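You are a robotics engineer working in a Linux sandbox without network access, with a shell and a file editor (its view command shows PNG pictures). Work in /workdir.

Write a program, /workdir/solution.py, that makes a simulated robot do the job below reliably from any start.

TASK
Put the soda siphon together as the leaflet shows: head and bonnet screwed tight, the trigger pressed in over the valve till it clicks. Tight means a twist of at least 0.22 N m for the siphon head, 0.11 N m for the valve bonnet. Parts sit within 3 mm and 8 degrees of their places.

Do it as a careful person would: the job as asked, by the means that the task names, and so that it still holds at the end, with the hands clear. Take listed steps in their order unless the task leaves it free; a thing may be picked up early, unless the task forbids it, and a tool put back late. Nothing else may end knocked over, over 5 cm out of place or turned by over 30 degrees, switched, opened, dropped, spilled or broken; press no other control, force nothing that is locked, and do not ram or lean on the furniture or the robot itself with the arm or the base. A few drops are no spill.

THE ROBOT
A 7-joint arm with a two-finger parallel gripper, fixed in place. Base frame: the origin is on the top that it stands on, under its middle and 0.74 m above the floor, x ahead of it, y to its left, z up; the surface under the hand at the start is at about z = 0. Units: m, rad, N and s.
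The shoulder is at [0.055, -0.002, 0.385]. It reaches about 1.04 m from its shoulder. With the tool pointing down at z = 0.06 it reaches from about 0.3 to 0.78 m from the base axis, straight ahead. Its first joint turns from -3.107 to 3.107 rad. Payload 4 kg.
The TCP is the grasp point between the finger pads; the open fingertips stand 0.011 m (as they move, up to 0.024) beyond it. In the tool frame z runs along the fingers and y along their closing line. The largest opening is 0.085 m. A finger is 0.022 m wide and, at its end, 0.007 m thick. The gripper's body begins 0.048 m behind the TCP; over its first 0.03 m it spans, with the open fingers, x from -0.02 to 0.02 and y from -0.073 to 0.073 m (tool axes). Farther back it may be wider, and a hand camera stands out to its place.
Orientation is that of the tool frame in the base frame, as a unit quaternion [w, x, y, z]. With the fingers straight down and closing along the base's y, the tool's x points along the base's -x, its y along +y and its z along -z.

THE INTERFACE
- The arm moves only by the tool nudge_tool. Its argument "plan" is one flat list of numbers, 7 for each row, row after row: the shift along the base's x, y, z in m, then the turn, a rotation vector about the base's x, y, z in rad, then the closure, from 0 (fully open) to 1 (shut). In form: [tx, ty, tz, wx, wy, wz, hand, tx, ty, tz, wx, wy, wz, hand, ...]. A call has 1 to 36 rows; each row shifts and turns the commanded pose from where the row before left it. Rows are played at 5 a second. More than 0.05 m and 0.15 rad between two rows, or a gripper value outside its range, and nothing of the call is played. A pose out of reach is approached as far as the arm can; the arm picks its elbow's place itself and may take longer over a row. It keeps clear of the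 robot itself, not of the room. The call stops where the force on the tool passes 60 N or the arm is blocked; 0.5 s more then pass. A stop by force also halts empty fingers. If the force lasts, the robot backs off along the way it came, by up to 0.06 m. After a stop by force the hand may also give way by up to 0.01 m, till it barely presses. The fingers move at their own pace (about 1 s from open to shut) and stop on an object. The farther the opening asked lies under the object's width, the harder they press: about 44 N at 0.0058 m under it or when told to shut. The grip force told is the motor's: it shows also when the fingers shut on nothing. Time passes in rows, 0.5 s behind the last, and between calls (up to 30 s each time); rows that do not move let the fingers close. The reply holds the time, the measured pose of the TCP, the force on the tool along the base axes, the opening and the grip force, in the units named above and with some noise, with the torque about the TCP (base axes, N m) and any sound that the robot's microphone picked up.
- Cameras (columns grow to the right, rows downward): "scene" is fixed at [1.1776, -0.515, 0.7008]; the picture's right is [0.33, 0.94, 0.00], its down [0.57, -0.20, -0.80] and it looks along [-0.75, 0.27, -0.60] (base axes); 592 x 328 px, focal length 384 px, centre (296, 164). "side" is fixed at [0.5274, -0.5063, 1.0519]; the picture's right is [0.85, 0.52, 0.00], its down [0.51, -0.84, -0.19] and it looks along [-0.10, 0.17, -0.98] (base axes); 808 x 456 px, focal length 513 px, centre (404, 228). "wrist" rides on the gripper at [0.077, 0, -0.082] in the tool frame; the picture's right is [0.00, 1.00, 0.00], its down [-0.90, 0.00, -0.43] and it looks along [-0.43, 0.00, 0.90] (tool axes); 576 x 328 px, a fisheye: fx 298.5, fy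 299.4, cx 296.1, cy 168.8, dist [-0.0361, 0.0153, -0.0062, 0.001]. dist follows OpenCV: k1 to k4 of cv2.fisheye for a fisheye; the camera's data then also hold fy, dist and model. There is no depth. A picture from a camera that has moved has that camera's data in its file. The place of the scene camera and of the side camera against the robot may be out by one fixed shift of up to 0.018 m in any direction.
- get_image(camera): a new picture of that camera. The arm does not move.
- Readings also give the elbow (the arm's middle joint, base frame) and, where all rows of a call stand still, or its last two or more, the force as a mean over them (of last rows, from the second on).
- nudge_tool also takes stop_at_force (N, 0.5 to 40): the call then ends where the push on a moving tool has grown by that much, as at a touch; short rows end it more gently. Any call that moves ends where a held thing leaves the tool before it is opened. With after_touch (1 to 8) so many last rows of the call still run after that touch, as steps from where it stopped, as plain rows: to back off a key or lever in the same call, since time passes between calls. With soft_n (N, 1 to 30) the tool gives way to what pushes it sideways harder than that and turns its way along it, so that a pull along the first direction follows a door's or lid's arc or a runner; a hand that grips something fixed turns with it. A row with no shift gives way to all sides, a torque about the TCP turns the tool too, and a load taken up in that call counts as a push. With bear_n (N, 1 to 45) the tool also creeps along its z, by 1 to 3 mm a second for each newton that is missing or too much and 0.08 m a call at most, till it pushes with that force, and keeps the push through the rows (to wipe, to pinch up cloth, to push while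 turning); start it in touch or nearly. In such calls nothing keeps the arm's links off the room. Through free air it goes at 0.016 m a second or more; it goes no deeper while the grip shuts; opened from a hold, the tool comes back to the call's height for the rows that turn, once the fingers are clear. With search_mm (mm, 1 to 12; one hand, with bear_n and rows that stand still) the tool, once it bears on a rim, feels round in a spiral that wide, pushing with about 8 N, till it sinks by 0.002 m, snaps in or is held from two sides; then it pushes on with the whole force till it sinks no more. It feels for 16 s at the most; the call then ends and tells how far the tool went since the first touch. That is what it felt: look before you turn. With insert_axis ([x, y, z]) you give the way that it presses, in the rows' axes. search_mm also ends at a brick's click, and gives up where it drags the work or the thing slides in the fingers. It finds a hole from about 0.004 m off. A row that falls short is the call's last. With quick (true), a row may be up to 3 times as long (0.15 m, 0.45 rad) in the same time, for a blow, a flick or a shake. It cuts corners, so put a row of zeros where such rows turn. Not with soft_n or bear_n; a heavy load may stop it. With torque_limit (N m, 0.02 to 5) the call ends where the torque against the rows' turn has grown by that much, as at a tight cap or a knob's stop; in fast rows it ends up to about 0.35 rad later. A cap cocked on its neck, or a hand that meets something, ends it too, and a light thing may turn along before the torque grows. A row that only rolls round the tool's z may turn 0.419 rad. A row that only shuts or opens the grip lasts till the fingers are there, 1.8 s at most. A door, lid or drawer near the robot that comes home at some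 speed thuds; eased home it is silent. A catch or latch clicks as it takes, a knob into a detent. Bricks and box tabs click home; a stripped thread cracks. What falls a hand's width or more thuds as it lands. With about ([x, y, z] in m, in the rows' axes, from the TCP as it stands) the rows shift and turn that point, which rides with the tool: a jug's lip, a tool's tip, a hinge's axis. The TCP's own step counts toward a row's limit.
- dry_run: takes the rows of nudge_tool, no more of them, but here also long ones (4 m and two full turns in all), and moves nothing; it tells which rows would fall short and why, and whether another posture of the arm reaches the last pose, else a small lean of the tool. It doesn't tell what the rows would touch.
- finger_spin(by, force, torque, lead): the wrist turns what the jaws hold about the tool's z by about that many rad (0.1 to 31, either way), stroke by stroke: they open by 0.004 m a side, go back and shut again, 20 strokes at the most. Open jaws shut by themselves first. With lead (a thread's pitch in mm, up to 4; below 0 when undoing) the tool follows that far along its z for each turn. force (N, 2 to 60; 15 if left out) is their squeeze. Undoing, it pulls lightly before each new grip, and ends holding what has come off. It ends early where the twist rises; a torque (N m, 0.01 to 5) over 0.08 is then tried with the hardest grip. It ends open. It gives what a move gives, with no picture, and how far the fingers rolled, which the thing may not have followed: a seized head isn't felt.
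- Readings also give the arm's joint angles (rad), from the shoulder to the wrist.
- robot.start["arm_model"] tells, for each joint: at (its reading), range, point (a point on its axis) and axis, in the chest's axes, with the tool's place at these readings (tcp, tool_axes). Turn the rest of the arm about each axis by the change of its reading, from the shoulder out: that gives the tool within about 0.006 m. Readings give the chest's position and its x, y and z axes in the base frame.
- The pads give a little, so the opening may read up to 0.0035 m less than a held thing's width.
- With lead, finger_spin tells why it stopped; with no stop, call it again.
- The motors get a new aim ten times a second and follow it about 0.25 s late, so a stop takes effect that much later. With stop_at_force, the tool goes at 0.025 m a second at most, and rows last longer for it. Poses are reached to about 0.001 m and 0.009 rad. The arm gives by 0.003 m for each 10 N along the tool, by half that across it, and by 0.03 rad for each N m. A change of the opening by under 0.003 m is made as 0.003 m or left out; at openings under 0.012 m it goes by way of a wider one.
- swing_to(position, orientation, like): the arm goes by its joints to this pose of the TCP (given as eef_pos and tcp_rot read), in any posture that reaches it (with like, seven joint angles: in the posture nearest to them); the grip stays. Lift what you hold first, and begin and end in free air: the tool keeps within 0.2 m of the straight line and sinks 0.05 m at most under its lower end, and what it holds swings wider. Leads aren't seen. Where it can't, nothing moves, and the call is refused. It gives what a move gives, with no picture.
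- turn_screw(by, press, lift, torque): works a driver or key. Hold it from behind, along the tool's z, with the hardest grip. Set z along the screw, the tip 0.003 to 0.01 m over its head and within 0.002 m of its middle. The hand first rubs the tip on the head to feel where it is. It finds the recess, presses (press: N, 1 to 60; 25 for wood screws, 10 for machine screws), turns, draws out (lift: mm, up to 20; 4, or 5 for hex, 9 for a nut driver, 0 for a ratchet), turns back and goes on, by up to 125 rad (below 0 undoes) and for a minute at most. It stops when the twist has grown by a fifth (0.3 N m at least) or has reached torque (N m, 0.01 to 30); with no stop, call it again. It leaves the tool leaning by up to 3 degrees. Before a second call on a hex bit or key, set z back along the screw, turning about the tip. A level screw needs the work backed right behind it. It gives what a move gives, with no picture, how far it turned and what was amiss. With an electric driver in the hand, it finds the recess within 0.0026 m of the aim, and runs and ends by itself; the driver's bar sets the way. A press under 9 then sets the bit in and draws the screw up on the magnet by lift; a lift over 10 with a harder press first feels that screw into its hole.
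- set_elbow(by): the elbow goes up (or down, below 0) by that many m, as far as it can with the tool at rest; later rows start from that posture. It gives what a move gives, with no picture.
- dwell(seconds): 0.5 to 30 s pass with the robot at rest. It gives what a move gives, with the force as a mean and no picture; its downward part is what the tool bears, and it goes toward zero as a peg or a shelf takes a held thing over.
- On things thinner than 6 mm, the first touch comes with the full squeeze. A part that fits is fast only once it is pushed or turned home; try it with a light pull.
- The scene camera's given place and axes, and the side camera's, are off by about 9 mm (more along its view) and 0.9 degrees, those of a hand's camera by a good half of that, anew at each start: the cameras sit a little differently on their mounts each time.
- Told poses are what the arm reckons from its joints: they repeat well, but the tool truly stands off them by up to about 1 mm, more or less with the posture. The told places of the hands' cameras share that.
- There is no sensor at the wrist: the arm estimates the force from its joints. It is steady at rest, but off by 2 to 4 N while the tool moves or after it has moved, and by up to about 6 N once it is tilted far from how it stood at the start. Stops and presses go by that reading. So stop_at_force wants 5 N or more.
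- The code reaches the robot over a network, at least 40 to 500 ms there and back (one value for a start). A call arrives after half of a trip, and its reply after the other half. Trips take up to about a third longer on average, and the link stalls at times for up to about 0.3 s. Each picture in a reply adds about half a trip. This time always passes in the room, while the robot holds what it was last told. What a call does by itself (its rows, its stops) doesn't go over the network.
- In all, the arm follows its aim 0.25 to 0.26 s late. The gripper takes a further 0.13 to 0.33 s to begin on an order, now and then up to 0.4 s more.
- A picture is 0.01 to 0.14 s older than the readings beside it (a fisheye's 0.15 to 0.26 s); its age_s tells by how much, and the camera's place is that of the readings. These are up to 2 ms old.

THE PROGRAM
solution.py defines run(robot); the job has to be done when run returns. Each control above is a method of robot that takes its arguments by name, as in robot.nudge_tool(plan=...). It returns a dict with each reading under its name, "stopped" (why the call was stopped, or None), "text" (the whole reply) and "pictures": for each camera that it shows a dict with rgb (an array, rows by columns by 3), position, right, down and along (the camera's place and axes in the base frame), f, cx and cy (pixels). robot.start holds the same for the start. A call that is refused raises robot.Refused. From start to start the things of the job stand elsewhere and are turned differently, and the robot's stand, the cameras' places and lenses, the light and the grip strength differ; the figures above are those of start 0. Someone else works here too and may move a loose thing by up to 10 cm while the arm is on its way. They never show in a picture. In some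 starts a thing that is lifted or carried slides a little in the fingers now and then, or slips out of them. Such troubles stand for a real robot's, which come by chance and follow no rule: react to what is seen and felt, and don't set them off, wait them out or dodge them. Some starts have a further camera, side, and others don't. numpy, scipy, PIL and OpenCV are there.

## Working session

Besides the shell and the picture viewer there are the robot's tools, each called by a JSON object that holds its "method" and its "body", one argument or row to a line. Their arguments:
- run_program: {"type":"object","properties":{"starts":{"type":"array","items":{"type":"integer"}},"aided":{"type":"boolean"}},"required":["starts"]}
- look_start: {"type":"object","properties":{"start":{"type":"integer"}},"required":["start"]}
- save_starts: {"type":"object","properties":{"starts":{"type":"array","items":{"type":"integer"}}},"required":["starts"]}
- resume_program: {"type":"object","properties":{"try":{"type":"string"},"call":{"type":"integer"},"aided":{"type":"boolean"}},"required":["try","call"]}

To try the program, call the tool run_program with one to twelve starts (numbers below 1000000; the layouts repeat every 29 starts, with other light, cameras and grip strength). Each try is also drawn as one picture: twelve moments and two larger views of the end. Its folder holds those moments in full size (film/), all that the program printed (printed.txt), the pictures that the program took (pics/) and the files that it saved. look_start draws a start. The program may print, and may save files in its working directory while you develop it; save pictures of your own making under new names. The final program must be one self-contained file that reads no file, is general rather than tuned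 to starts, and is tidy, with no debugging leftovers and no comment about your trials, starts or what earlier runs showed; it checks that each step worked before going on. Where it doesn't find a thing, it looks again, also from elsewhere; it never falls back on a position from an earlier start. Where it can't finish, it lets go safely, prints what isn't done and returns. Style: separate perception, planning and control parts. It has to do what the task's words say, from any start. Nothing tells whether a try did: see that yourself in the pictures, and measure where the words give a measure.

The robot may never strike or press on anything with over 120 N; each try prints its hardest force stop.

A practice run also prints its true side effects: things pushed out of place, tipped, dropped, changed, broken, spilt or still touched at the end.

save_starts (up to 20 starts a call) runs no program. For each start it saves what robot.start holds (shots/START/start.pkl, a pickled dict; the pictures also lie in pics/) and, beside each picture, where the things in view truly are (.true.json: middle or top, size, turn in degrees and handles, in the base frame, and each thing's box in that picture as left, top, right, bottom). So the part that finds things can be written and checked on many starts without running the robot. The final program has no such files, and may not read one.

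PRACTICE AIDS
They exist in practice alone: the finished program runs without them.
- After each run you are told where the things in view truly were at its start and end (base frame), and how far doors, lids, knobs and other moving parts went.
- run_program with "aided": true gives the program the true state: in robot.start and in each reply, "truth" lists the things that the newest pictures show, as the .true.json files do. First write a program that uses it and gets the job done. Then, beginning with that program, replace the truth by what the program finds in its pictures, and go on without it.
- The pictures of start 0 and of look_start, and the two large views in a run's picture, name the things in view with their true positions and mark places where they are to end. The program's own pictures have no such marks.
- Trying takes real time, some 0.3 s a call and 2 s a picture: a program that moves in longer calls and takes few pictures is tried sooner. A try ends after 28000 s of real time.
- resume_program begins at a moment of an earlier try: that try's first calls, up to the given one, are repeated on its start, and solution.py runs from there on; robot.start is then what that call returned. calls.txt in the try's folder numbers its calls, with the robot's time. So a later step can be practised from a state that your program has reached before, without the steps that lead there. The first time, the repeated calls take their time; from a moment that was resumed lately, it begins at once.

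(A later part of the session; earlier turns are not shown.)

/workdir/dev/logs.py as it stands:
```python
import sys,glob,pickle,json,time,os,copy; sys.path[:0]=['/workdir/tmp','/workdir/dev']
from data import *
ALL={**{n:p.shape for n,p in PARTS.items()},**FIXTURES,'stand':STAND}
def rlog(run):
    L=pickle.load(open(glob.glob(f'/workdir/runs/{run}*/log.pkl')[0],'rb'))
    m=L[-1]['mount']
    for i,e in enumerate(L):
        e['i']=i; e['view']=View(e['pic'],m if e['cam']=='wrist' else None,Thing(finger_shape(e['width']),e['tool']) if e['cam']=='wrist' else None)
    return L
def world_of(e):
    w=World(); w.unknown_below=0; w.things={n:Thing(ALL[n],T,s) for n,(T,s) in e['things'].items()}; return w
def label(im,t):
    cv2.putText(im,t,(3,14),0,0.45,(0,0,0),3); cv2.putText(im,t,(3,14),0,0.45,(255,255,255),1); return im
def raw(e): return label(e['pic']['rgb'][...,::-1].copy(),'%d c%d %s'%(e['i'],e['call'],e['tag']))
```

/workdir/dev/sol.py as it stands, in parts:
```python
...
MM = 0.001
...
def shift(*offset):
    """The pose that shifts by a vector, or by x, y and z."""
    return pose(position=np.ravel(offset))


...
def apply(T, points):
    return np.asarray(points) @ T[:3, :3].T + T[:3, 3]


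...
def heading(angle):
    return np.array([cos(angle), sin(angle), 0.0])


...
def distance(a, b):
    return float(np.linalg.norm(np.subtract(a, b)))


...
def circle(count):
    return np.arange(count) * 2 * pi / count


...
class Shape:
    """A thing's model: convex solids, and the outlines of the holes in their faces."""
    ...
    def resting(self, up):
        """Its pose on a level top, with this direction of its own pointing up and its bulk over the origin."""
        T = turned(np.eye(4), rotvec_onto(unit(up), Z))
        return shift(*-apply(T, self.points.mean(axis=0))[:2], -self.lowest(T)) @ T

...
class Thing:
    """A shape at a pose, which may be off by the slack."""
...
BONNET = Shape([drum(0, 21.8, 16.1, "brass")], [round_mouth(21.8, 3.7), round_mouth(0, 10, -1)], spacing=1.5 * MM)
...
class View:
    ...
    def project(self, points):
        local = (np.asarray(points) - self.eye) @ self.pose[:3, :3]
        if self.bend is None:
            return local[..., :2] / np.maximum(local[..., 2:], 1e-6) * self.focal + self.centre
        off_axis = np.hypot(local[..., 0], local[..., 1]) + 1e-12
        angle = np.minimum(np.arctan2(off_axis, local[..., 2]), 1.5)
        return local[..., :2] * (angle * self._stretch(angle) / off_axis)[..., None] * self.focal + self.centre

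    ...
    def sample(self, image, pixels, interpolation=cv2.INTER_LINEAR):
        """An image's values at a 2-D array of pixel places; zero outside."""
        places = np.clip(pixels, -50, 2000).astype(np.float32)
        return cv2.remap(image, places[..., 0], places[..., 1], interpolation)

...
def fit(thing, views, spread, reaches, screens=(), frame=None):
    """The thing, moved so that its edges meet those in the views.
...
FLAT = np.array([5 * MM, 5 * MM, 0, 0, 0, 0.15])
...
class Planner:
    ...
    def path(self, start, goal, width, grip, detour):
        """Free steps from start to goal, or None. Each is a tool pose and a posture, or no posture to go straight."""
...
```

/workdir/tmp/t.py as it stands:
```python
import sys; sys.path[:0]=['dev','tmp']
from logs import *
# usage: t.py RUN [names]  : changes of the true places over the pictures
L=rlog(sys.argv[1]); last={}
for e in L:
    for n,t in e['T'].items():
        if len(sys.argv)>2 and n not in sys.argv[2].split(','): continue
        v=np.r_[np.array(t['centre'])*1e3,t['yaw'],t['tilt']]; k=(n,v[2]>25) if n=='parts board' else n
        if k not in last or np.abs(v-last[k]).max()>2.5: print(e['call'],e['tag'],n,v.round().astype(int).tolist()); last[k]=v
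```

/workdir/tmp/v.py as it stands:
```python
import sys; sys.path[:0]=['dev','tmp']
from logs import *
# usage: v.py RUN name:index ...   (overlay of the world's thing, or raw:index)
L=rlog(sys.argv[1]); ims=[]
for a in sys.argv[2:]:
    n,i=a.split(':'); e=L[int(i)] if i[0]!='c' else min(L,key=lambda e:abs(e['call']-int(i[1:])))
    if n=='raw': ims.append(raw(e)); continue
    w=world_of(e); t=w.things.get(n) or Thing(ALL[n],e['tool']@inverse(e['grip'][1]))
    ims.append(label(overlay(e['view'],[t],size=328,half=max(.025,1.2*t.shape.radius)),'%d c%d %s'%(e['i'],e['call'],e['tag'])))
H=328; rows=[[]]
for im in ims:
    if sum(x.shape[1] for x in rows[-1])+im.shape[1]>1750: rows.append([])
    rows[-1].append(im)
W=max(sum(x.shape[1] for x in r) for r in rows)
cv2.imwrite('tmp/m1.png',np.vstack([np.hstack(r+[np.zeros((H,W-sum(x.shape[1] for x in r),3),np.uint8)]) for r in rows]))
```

View /workdir/tmp/m1.png

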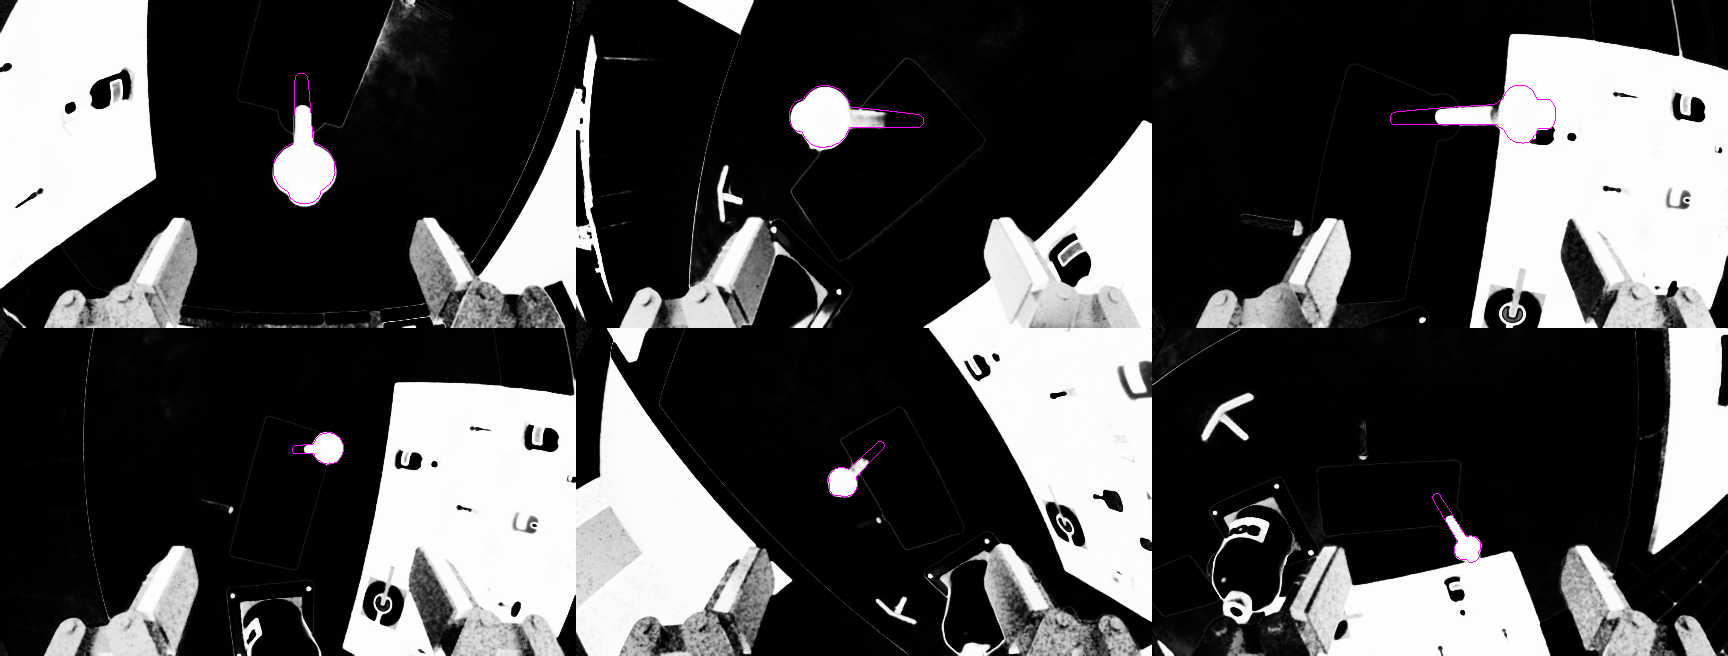

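```bash
cd /workdir && grep -n "spring" runs/038_start49/trace.txt | cut -c1-150 | head -40; python tmp/t.py 038_start49 spring
```

```text
69:[234 546s] note spring q1.50 n2 err[-0.2  0.4 -0.3] tilt 0/0
70:[234 546s] locate spring at [ 632.8 -233.6   11.7]
71:[234 546s] transfer spring a15 back0 up0 tilt15 g0.4 c1.3
74:[245 567s] INJECTED drop spring [ 632.6 -237.3  120.4]
76:[250 577s] note spring q0.82 n2 err[-0.5  0.5 -0.2] tilt 90/90
77:[256 585s] note spring q0.72 n2 err[ 0.7 -0.5 -0.2] tilt 90/90
78:[260 599s] note spring q0.79 n3 err[ 0.4 -0.6 -1.5] tilt 100/90
79:[260 599s] note spring q0.91 n1 err[ 1.3 -0.2 -4.5] tilt 96/90
80:[268 614s] note spring q0.79 n2 err[ 0.4  0.1 -0.2] tilt 90/90
81:[272 618s] note spring q0.77 n3 err[ 0.5 -0.2 -0.2] tilt 90/90
82:[272 618s] note spring q0.91 n1 err[ 0.5  0.9 -3. ] tilt 96/90
83:[280 628s] note spring q0.63 n2 err[ 0.3 -1.1 -0.2] tilt 90/90
84:[284 642s] note spring q0.70 n3 err[ 0.5 -0.7 -0.2] tilt 90/90
85:[284 642s] note spring q0.95 n1 err[ 0.1  0.  -0.2] tilt 90/90
86:[288 653s] note spring q0.89 n2 err[ 0.6  0.6 -0.2] tilt 90/90
87:[294 667s] note spring q0.71 n2 err[ 0.7 -0.7 -0.2] tilt 90/90
88:[297 675s] note spring q0.69 n3 err[ 0.6 -0.3 -0.8] tilt 87/90
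89:[297 675s] note spring q0.87 n1 err[  1.3  12.  -11.3] tilt 76/90
90:[302 696s] note spring q1.03 n2 err[  88.7 -219.6  -12.2] tilt 90/90
91:[309 711s] note spring q-1.00 n2 -
92:[309 711s] note spring q-1.00 n1 -
93:[314 722s] note spring q0.55 n2 -
94:[319 736s] note spring q0.20 n2 -
95:[323 745s] note spring q1.14 n2 err[-112.4 -143.3  -12.2] tilt 90/90
96:[330 757s] note spring q-1.00 n2 -
97:[330 757s] note spring q-1.00 n1 -
98:[335 763s] note spring q1.03 n2 err[-33.2 -40.1 -12.2] tilt 90/90
99:[343 779s] note spring q0.70 n2 err[-0.5 -0.2 -0.2] tilt 90/90
100:[343 779s] note spring q0.95 n1 err[ 1.5  0.6 -4.4] tilt 90/90
101:[352 796s] note spring q0.88 n2 err[ 92.4 -44.5  -0.2] tilt 90/90
102:[352 796s] note spring q0.80 n1 err[ -5.2  -0.3 -11.4] tilt 94/90
103:[359 819s] note spring q-1.00 n2 -
104:[364 834s] note spring q-1.00 n2 -
106:[380 870s] state_of spring loose
107:[384 881s] note spring q0.85 n2 err[-682.6 -214.8   -6.3] tilt 0/90
108:[392 897s] note spring q-1.00 n2 -
109:[392 897s] note spring q-1.00 n1 -
110:[398 907s] note spring q0.78 n2 err[ 0.  -0.1 -0.2] tilt 90/90
111:[402 916s] note spring q0.85 n2 err[ 0.4  0.  -0.2] tilt 90/90
112:[404 924s] note spring q0.79 n3 err[ 0.2 -0.  -0.9] tilt 92/90
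3 survey spring [633, -234, 12, -71, 0]
248 locate:spring spring [649, -212, 18, -38, 90]
```

```bash
cd /workdir && grep -n -A200 "INJECTED drop spring" runs/038_start57/trace.txt | cut -c1-190 | head -90
```

```text
106:[353 870s] INJECTED drop spring [ 292.6 -639.2  119.6]
107-[354 872s] SETBACK in insert it slipped out of the fingers
108-[358 881s] note spring q1.19 n2 err[-0.3 -1.3 -0.3] tilt 0/0
109-[365 896s] note spring q1.45 n2 err[-0.4  0.3 -0.3] tilt 0/0
110-[365 896s] locate spring at [ 292.6 -638.7   11.7]
111-[365 896s] transfer spring a0 back0 up0 tilt0 g0.0 c0.5
112-[370 902s] confirm q1.39 err[-0.7  0.2 -0.3] tilt 0/0
113-[374 910s] pick w12.4 f18
114-[378 917s] held spring moved [ 0.1 -0.   0. ] rot [0.5 0.7 0. ] e0.83 err[-0.7 -0.2 -0.3] tilt 1/0
115-[378 917s] drift head [ 0.1 -0.5  0.1]
116-[382 928s] insert z189.0
117-[388 941s] state_of spring home
118-[396 959s] note bonnet q1.58 n2 err[ 0.2 -0.5 -0.1] tilt 0/0
119-[396 959s] locate bonnet at [ 233.2 -611.5   10.9]
120-[396 959s] transfer bonnet a0 back0 up0 tilt0 g0.0 c0.4
121-[401 966s] confirm q1.57 err[ 0.1 -0.3 -0.1] tilt 0/0
122-[405 974s] pick w31.9 f33
123-[406 976s] INJECTED drop bonnet [ 232.6 -611.2  120.1]
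124-[407 977s]     insert nudge  [ 232.7 -611.1  119.8] F [0.2, -0.7, -1.6] tz 0.16 w44.1 ['heard: thud']
125-[407 977s] SETBACK in insert it slipped out of the fingers
126-[412 991s] note bonnet q1.20 n2 err[-58.4 -22.7  -0.1] tilt 0/0 (old)
127-[420 1010s] note bonnet q1.32 n2 err[-58.  -22.7  -0.1] tilt 0/0 (old)
128-[420 1010s] locate bonnet at [ 175.  -633.7   10.9]
129-[420 1010s] transfer bonnet a0 back0 up0 tilt0 g0.0 c0.4
130-[425 1016s] confirm q1.30 err[-58.6 -22.8  -0.1] tilt 0/0 (old)
131-[429 1024s] pick w31.5 f33
132-[433 1033s] held bonnet moved [ 0.4 -0.3  0.3] rot [-0.2  0.4 -0. ] e0.67 err[ 0.3 -0.6 -0.1] tilt 1/180
133-[433 1033s] drift head [ 0.3 -0.  -0. ]
134-[435 1039s]     insert nudge stop_a=6 [ 326.  -452.4  235. ] F [0.1, 0.1, 1.6] tz 0.06 w31.5 ['stopped in row 16: force']
135-[436 1040s]     insert nudge stop_a=7 [ 326.1 -452.5  235. ] F [0.0, -0.3, 2.8] tz 0.11 w31.5 ['stopped in row 4: force']
136-[437 1058s]     insert nudge bear_n=8,search=3 [ 326.  -451.2  235.1] F [-0.4, -3.8, 7.7] tz 0.23 w31.5 ['the tool went since the first touch: [-0.0003, 0.0014, 0.0001]']
137-[440 1060s] held bonnet moved [0.3 0.2 0.1] rot [ 0.1 -0.   0. ] e0.64 err[ 0.2  0.  -0.1] tilt 0/180
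138-[440 1060s] drift head [ 0.3 -0.3  0. ]
139-[442 1065s]     insert nudge stop_a=6 [ 325.1 -452.5  250.2] F [-0.5, -1.1, -0.3] tz 0.26 w31.5 ['stopped in row 9: force']
140-[443 1066s]     insert nudge stop_a=7 [ 325.3 -452.6  249.7] F [0.3, -1.7, -1.0] tz 0.14 w31.5 ['stopped in row 4: force']
141-[444 1085s]     insert nudge bear_n=8,search=4 [ 325.5 -452.9  234.9] F [-1.7, -3.1, 6.7] tz 0.17 w31.5 ['the tool went since the first touch: [-0.0001, 0.0, 0.0001]']
142-[447 1087s] held bonnet moved [-0.4 -0.  -0.2] rot [ 0.2 -0.2  0. ] e0.68 err[ 0.1 -0.2 -0.2] tilt 0/179
143-[447 1087s] drift head [ 0.1 -0.8  0. ]
144-[449 1093s]     insert nudge stop_a=6 [ 325.6 -453.4  235. ] F [-0.7, -1.0, 1.2] tz 0.2 w31.5 ['stopped in row 16: force']
145-[450 1095s]     insert nudge stop_a=7 [ 325.5 -452.9  235.1] F [-0.3, -1.6, 0.5] tz 0.16 w31.5 ['stopped in row 4: force']
146-[451 1112s]     insert nudge bear_n=8,search=5 [ 322.8 -457.7  235.7] F [2.3, 1.9, 8.6] tz 0.13 w31.5 ['the tool went since the first touch: [-0.003, -0.0045, 0.0008]']
147-[452 1114s] SETBACK in insert it doesn't go in
148-[456 1120s] held bonnet moved [-0.5 -0.2 -0.2] rot [ 0.2  0.5 -0. ] e0.76 err[-0.5 -0.7 -0.5] tilt 1/180
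149-[468 1144s] note bonnet q1.30 n2 err[-0.2  0.6 -0.1] tilt 0/180
150-[468 1144s] locate bonnet at [ 144.8 -519.4   10.9]
151-[468 1144s] transfer bonnet a0 back0 up0 tilt0 g0.0 c0.4
152-[473 1150s] confirm q1.43 err[-0.3  0.5 -0.1] tilt 0/180
153-[477 1158s] pick w31.3 f29
154-[481 1168s] held bonnet moved [-0.2 -0.1  0. ] rot [ 0.  -0.1 -0. ] e0.62 err[ 0.   0.  -0.2] tilt 0/180
155-[481 1168s] drift head [ 0.3 -0.9  0. ]
156-[483 1172s]     insert nudge stop_a=6 [ 326.1 -453.4  250.4] F [0.3, -0.1, 1.0] tz 0.29 w31.3 ['stopped in row 8: force']
157-[484 1174s]     insert nudge stop_a=7 [ 326.1 -452.9  249.5] F [-1.0, -0.7, -1.2] tz 0.16 w31.3 ['stopped in row 4: force']
158-[485 1192s]     insert nudge bear_n=8,search=3 [ 327.5 -451.6  234.9] F [-5.3, -2.0, 8.1] tz 0.12 w31.3 ['the tool went since the first touch: [0.0015, 0.0012, 0.0002]']
159-[488 1195s] held bonnet moved [ 0.3 -0.   0.3] rot [ 0.2 -0.  -0. ] e0.64 err[-0.7  0.3 -0.4] tilt 0/180
160-[488 1195s] drift head [ 0.5 -0.7  0. ]
161-[490 1201s]     insert nudge stop_a=6 [ 325.2 -453.3  234.9] F [-0.8, -0.8, -0.5] tz 0.31 w31.3 ['stopped in row 17: force']
162-[491 1202s]     insert nudge stop_a=7 [ 325.3 -453.2  234.9] F [-1.2, -0.8, -0.3] tz 0.09 w31.3 ['stopped in row 4: force']
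163-[492 1220s]     insert nudge bear_n=8,search=4 [ 324.9 -452.2  234.9] F [-1.2, -3.1, 6.4] tz 0.26 w31.3 ['the tool went since the first touch: [-0.0003, 0.0008, 0.0]']
164-[495 1223s] held bonnet moved [0. 0. 0.] rot [ 0.1  0.  -0. ] e0.66 err[-0.3 -0.6 -0.2] tilt 0/180
165-[495 1223s] drift head [ 0.7 -0.7  0. ]
166-[497 1228s]     insert nudge stop_a=6 [ 326. -453.  235.] F [-1.0, -0.1, 1.1] tz 0.17 w31.3 ['stopped in row 16: force']
167-[498 1230s]     insert nudge stop_a=7 [ 326.  -452.8  235.1] F [-1.1, 0.1, 1.2] tz 0.31 w31.3 ['stopped in row 4: force']
168-[499 1247s]     insert nudge bear_n=8,search=5 [ 322.3 -454.3  235.4] F [5.2, -0.9, 5.6] tz 0.08 w31.3 ['the tool went since the first touch: [-0.0039, -0.0014, 0.0004]']
169-[500 1249s] SETBACK in insert it doesn't go in
170-[504 1254s] held bonnet moved [-0.1  0.  -0.3] rot [-0.2 -0.3 -0. ] e0.69 err[ 0.   0.3 -0.5] tilt 0/180
171-[516 1277s] note bonnet q1.39 n2 err[-0.3  0.2 -0.1] tilt 0/180
172-[516 1277s] locate bonnet at [ 144.7 -519.8   10.9]
173-[516 1277s] transfer bonnet a0 back0 up2 tilt0 g0.3 c0.6
174-[521 1284s] confirm q1.44 err[ 0.1 -0.2 -0.1] tilt 0/180
175-[525 1292s] pick w31.3 f26
176-[529 1300s] held bonnet moved [ 0.1 -0.4  0.2] rot [-0.4  0.1 -0. ] e0.67 err[-0.6  0.3 -0.6] tilt 1/180
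177-[529 1300s] drift head [ 0.6 -0.9 -0. ]
178-[531 1304s]     insert nudge stop_a=6 [ 325.9 -453.   251.5] F [-1.2, -1.7, -1.0] tz 0.15 w31.3 ['stopped in row 8: force']
179-[532 1307s]     insert nudge stop_a=7 [ 325.3 -454.   237.1] F [-1.6, -0.1, 0.4] tz 0.19 w31.3 ['stopped in row 11: force']
180-[533 1325s]     insert nudge bear_n=8,search=3 [ 325.  -452.1  236.9] F [-0.2, -3.9, 6.6] tz 0.2 w31.3 ['the tool went since the first touch: [-0.0002, 0.0017, 0.0]']
181-[536 1327s] held bonnet moved [-0.2  0.   0. ] rot [-0.  -2.9  0.1] e0.64 err[-0.2 -0.1 -0.6] tilt 3/177
182-[536 1327s] drift head [ 0.3 -0.7 -0. ]
183-[538 1329s] held bonnet moved [-0.1  0.2 -0. ] rot [-0.1 -0.5 -0.1] e0.66 err[ 0.  -0.1 -0.7] tilt 0/179
184-[538 1329s] drift head [ 0.6 -1.1 -0. ]
185-[540 1334s]     insert nudge stop_a=6 [ 325.3 -452.9  252.3] F [-1.3, -1.4, 0.5] tz 0.12 w31.3 ['stopped in row 9: force']
186-[541 1335s]     insert nudge stop_a=7 [ 324.6 -453.6  252.2] F [0.0, -1.3, 0.1] tz 0.15 w31.3 ['stopped in row 4: force']
187-[542 1353s]     insert nudge bear_n=8,search=4 [ 326.5 -453.8  252.1] F [-2.2, -1.1, 7.0] tz 0.08 w31.3 ['the tool went since the first touch: [0.0015, 0.0001, -0.0001]']
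188-[545 1355s] held bonnet moved [-0.1  0.1 -0.1] rot [0.2 0.2 0. ] e0.66 err[-0.3 -0.3 -0.9] tilt 0/179
189-[545 1355s] drift head [ 0.5 -1.1 -0. ]
190-[547 1361s]     insert nudge stop_a=6 [ 325.2 -453.   236.7] F [-0.5, -1.6, 2.1] tz 0.19 w31.3 ['stopped in row 15: force']
191-[548 1363s]     insert nudge stop_a=7 [ 325.4 -452.5  236.7] F [-0.1, -1.6, 1.5] tz 0.12 w31.3 ['stopped in row 5: force']
192-[549 1380s]     insert nudge bear_n=8,search=5 [ 321.8 -456.7  237.4] F [2.3, 0.6, 4.7] tz 0.12 w31.3 ['the tool went since the first touch: [-0.0036, -0.0037, 0.0006]']
193-[550 1382s] SETBACK in insert it doesn't go in
194-[554 1387s] held bonnet moved [-0.1 -0.  -0.1] rot [ 0.2 -0.5  0. ] e0.69 err[-0.1  0.2 -0.5] tilt 0/179
195-[567 1413s] note bonnet q1.37 n2 err[-0.   0.2 -0.1] tilt 0/180
```

```bash
cd /workdir && python tmp/v.py 038_start57 raw:c416 raw:c420 raw:c425 raw:c464 raw:c468 raw:c396; cp tmp/m1.png tmp/m2.png; python tmp/v.py 038_start49 raw:c256 raw:c260 raw:c268; python - <<'E'
import cv2,numpy as np
cv2.imwrite('/workdir/tmp/m1.png',np.vstack([cv2.imread('/workdir/tmp/m2.png'),cv2.imread('/workdir/tmp/m1.png')]))
E
grep -A40 "INJECTED drop trigger" runs/038_start57/trace.txt | cut -c1-150; python tmp/t.py 038_start57 trigger | head
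```

```text
[1188 2922s] INJECTED drop trigger [ 298.6 -481.4  224.6]
[1189 2923s] SETBACK in insert it slipped out of the fingers
[1194 2931s]     inspect:trigger swing  [ 278.2 -564.9  268.3] F [-0.4, -0.3, 1.6] tz 0.18 w19.9 ['heard: thud']
[1196 2935s] on_siphon trigger q-0.97 NONE
[1200 2945s] on_siphon trigger q-0.86 NONE
[1200 2945s] state_of trigger loose
[1200 2945s] note trigger q-1.00 n0 -
[1205 2962s] note trigger q1.46 n2 err[-80.7 -45.6 -14.6] tilt 91/90 yaw 146/64 (old)
[1212 2978s] note trigger q1.45 n2 err[-82.4 -45.8 -12.5] tilt 90/90 yaw 146/64 (old)
[1212 2978s] locate trigger at [ 399.6 -593.8    6.5]
[1212 2978s] transfer trigger NONE
[1212 2978s] transfer trigger a80 back4 up0 tilt10 g1.2 c8.1
[1212 2978s] stopover up [ 0. -1.  0.]
[1216 2991s] confirm q1.52 err[-82.1 -46.3 -12.5] tilt 90/90 yaw 146/64 (old)
[1220 2999s] pick w8.8 f34
[1224 3009s] held trigger moved [-0.8  0.  -1. ] rot [ 0.1 -1.4 -0. ] e0.64 err[-81.7 202.6  17.8] tilt 90/90 yaw -90/64 (old)
[1237 3039s] note trigger q1.46 n2 err[-80.9 201.5 -12.5] tilt 90/90 yaw -90/64 (old)
[1237 3039s] locate trigger at [ 401.1 -346.5    6.5]
[1237 3039s] transfer trigger NONE
[1237 3039s] transfer trigger a80 back4 up0 tilt10 g1.2 c7.5
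[1237 3039s] stopover up [ 0. -1.  0.]
[1242 3054s] confirm q1.56 err[-80.7 201.6 -12.5] tilt 90/90 yaw -90/64 (old)
[1246 3061s] pick w8.8 f34
[1250 3066s] held trigger moved [-0.4  0.  -1. ] rot [-0.2 -1.6 -0. ] e0.66 err[-81.5 202.5  17.9] tilt 90/90 yaw -90/64 (old)
[1252 3068s] held trigger moved [0.  0.  0.2] rot [ 0.3  0.7 -0.1] e0.65 err[-81.6 202.2  16.6] tilt 90/90 yaw -90/64 (old)
[1254 3074s]     lay_down nudge stop_a=6 [ 423.  -377.3   31. ] F [0.6, 0.8, 0.8] tz 0.21 w8.8 ['stopped in row 16: force']
[1265 3098s] note trigger q1.42 n2 err[-81.8 201.1 -12.5] tilt 90/90 yaw -90/64 (old)
[1265 3098s] locate trigger at [ 400.2 -346.9    6.5]
[1265 3098s] transfer trigger NONE
[1265 3098s] transfer trigger a80 back4 up0 tilt10 g1.2 c7.6
[1265 3098s] stopover up [ 0. -1.  0.]
[1270 3113s] confirm q1.58 err[-81.2 201.4 -12.5] tilt 90/90 yaw -90/64 (old)
[1274 3120s] pick w8.8 f34
[1278 3124s] held trigger moved [-0.7  0.1 -1.1] rot [-0.1 -1.4 -0. ] e0.63 err[-81.2 201.7  18.2] tilt 90/90 yaw -90/64 (old)
[1280 3126s] held trigger moved [ 0.  -0.1  0.3] rot [0.2 1.  0. ] e0.60 err[-81.3 201.4  17.4] tilt 90/90 yaw -90/64 (old)
[1293 3155s] note trigger q1.43 n2 err[-81.3 200.7 -12.5] tilt 90/90 yaw -90/64 (old)
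[1293 3155s] locate trigger at [ 400.7 -347.3    6.5]
[1293 3155s] transfer trigger NONE
[1293 3155s] transfer trigger a80 back4 up0 tilt10 g1.2 c7.5
[1293 3155s] stopover up [ 0. -1.  0.]
[1298 3171s] confirm q1.57 err[-81.2 200.6 -12.5] tilt 90/90 yaw -90/64 (old)
3 survey trigger [482, -548, 19, 64, 90]
```

View /workdir/tmp/m1.png

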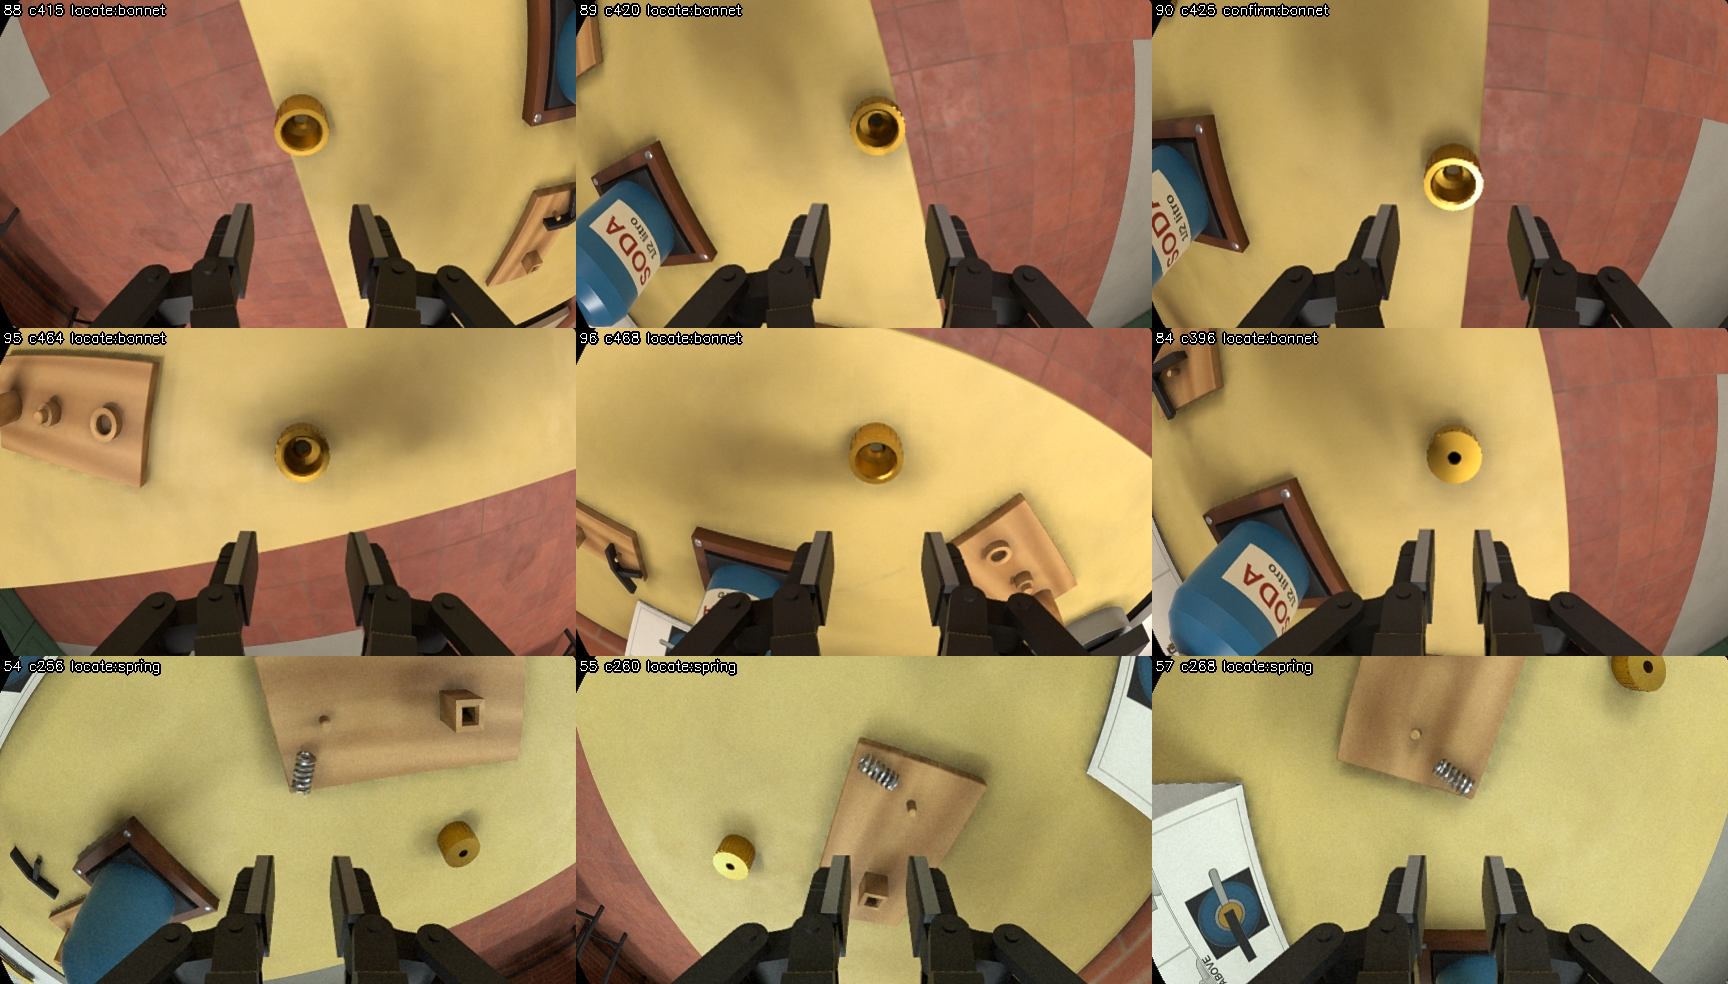

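```bash
cd /workdir && grep -H "INJECTED drop head" runs/038*/trace.txt; grep -H "left the tool" runs/0[23]*/trace.txt | cut -c1-110; cat > tmp/q.py <<'E'
import sys; sys.path[:0]=['dev','tmp']
from logs import *
np.set_printoptions(precision=2,suppress=True,linewidth=200)
L=rlog('038_start57'); rs=np.arange(9,14.1,.5); print(rs); acc=[]
for e in L:
    t=e['T'].get('bonnet')
    if t and t['tilt']>170 and t['centre'][2]<.02 and e['tag'] in('locate:bonnet','confirm:bonnet') and distance(e['view'].eye,t['centre'])<.22:
        T=shift(*t['centre'][:2],0)@BONNET.resting(-Z); v=e['view']; th=fit(Thing(Shape(BONNET.solids),T),[v],FLAT,(3,2,1,1))
        r=np.arange(9,14.1,.25)[:,None,None]*MM; ring=np.array([heading(a) for a in circle(48)])
        s=v.sample(v.smooth,v.project(apply(th.pose,r*ring))); acc.append(np.linalg.norm(np.diff(s,axis=0),axis=2).mean(1))
print(np.c_[np.arange(9.125,14,.25),np.mean(acc,0)*10].T)
E
python tmp/q.py; for p in tube seal head stem spring bonnet trigger; do echo $p $(grep -h -B1 "transfer $p\|locate $p" runs/03[0-8]*/trace.txt | grep "note $p" | awk '{print substr($5,2)}' | sort -n | awk '{a[NR]=$1} END{print NR, a[1],a[2],a[3],a[int(NR*.1)],a[int(NR*.25)],a[int(NR*.5)]}'); done
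```

```text
runs/038_start46/trace.txt:[114 297s] INJECTED drop head [ 492.1 -201.2  180.6]
runs/038_start47/trace.txt:[123 330s] INJECTED drop head [ 431.8 -322.3  194.9]
runs/038_start49/trace.txt:[96 233s] INJECTED drop head [ 443.3 -254.   269.8]
runs/038_start55/trace.txt:[105 272s] INJECTED drop head [ 545.5 -151.5  179.7]
runs/038_start56/trace.txt:[123 284s] INJECTED drop head [ 351.8 -405.8  120.5]
runs/038_start57/trace.txt:[130 313s] INJECTED drop head [ 338.  -516.4  168.5]
runs/038_start58/trace.txt:[104 239s] INJECTED drop head [ 671.8 -316.5  119.9]
runs/029_start2/trace.txt:[73 182s]     insert swing  [ 241.4 -400.8  211.9] F [-0.3, -0.4, 0.5] tz -0.05 w23.
runs/029_start4/trace.txt:[319 813s]     inspect:trigger swing  [ 465.6 -302.9  279.9] F [0.6, -3.1, 5.0] tz 0
runs/029_start5/trace.txt:[206 473s]     insert swing  [491.3 -77.4 320. ] F [-0.7, 0.2, 0.5] tz 0.02 w0.0 ['h
runs/030_start7/trace.txt:[106 260s]     insert swing  [ 416.8 -744.2  341. ] F [0.4, -0.9, -0.7] tz -0.1 w32.
runs/031_start16/trace.txt:[73 191s]     insert swing  [ 273.7 -289.6  146.6] F [1.2, 1.5, 0.2] tz -0.02 w23.7
runs/031_start16/trace.txt:[138 321s]     pick nudge  [ 325.6 -636.1   61.4] F [0.5, -0.5, -0.7] tz 0.03 w30.0
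runs/031_start16/trace.txt:[280 626s]     pick nudge  [ 381.1 -604.7   67. ] F [0.5, 0.9, -1.5] tz -0.06 w6.9 
runs/031_start7/trace.txt:[114 282s]     insert swing  [ 421.1 -736.9  163.8] F [-0.9, -1.2, 2.4] tz 0.06 w33.
runs/032_start21/trace.txt:[261 545s]     insert swing  [ 693.5 -360.1  120.1] F [-0.1, 0.9, -0.3] tz -0.18 w2
runs/032_start23/trace.txt:[70 176s]     insert swing  [ 301.7 -212.7  147.7] F [-0.9, -0.5, -2.3] tz -0.07 w2
runs/032_start28/trace.txt:[70 171s]     insert swing  [ 160.6 -371.6  136.2] F [-1.0, 1.6, -1.2] tz -0.15 w24
runs/032_start28/trace.txt:[227 527s]     insert swing  [ 374.1 -697.5  172.6] F [0.7, 0.8, -0.4] tz -0.19 w33
runs/032_start28/trace.txt:[424 930s]     pick nudge  [ 167.2 -542.2   57.7] F [0.8, 1.5, -1.3] tz -0.22 w20.8
runs/032_start8/trace.txt:[323 807s]     insert swing  [ 605.6 -336.7  120. ] F [1.0, 1.3, -0.6] tz -0.09 w0.0
runs/033_start28/trace.txt:[338 826s]     insert swing  [ 479.2 -545.3  269.8] F [0.0, 2.2, -0.3] tz -0.15 w0.
runs/033_start31/trace.txt:[48 141s]     insert nudge stop_a=6 [ 297.5 -484.5  211.9] F [-1.9, 0.9, 2.5] tz 0.
runs/033_start31/trace.txt:[212 500s]     insert swing  [  67.1 -419.   159.4] F [0.7, -1.6, 0.0] tz -0.11 w0.
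runs/033_start31/trace.txt:[234 547s]     pick nudge  [  67.2 -353.6   54.5] F [1.0, 0.2, 1.3] tz 0.04 w0.0 ['
runs/033_start7/trace.txt:[227 550s]     locate:stem swing  [ 134.1 -262.2   93.6] F [-1.5, -0.8, 1.4] tz 0.02
runs/035_start39/trace.txt:[226 507s]     insert swing  [ 595.1 -312.9  206.6] F [-0.8, 0.0, 0.7] tz 0.12 w9.2
runs/035_start44/trace.txt:[218 501s]     insert swing  [ 531.4 -380.8  154.7] F [2.0, -1.3, -0.9] tz 0.27 w12
runs/037_start44/trace.txt:[87 720s]     insert swing  [ 416.4 -231.7  196.2] F [4.1, 0.7, 1.2] tz 0.49 w10.4 
runs/038_start56/trace.txt:[41 122s]     pick nudge  [ 141.9 -252.1  212.8] F [-0.4, 0.8, -0.8] tz -0.19 w5.6 
[ 9.   9.5 10.  10.5 11.  11.5 12.  12.5 13.  13.5 14. ]
[[ 9.12  9.38  9.62  9.88 10.12 10.38 10.62 10.88 11.12 11.38 11.62 11.88 12.12 12.38 12.62 12.88 13.12 13.38 13.62 13.88]
 [ 0.16  0.17  0.19  0.24  0.29  0.34  0.38  0.41  0.43  0.43  0.45  0.5   0.57  0.61  0.57  0.44  0.29  0.16  0.08  0.05]]
tube 64 0.99 1.00 1.01 1.12 1.20 1.26
seal 67 1.06 1.19 1.20 1.22 1.27 1.30
head 66 0.91 0.99 1.03 1.07 1.16 1.39
stem 83 1.06 1.10 1.14 1.20 1.33 1.42
spring 78 0.94 0.95 0.96 1.03 1.15 1.43
bonnet 76 0.92 1.07 1.09 1.20 1.30 1.43
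trigger 131 1.17 1.18 1.22 1.33 1.42 1.44
```

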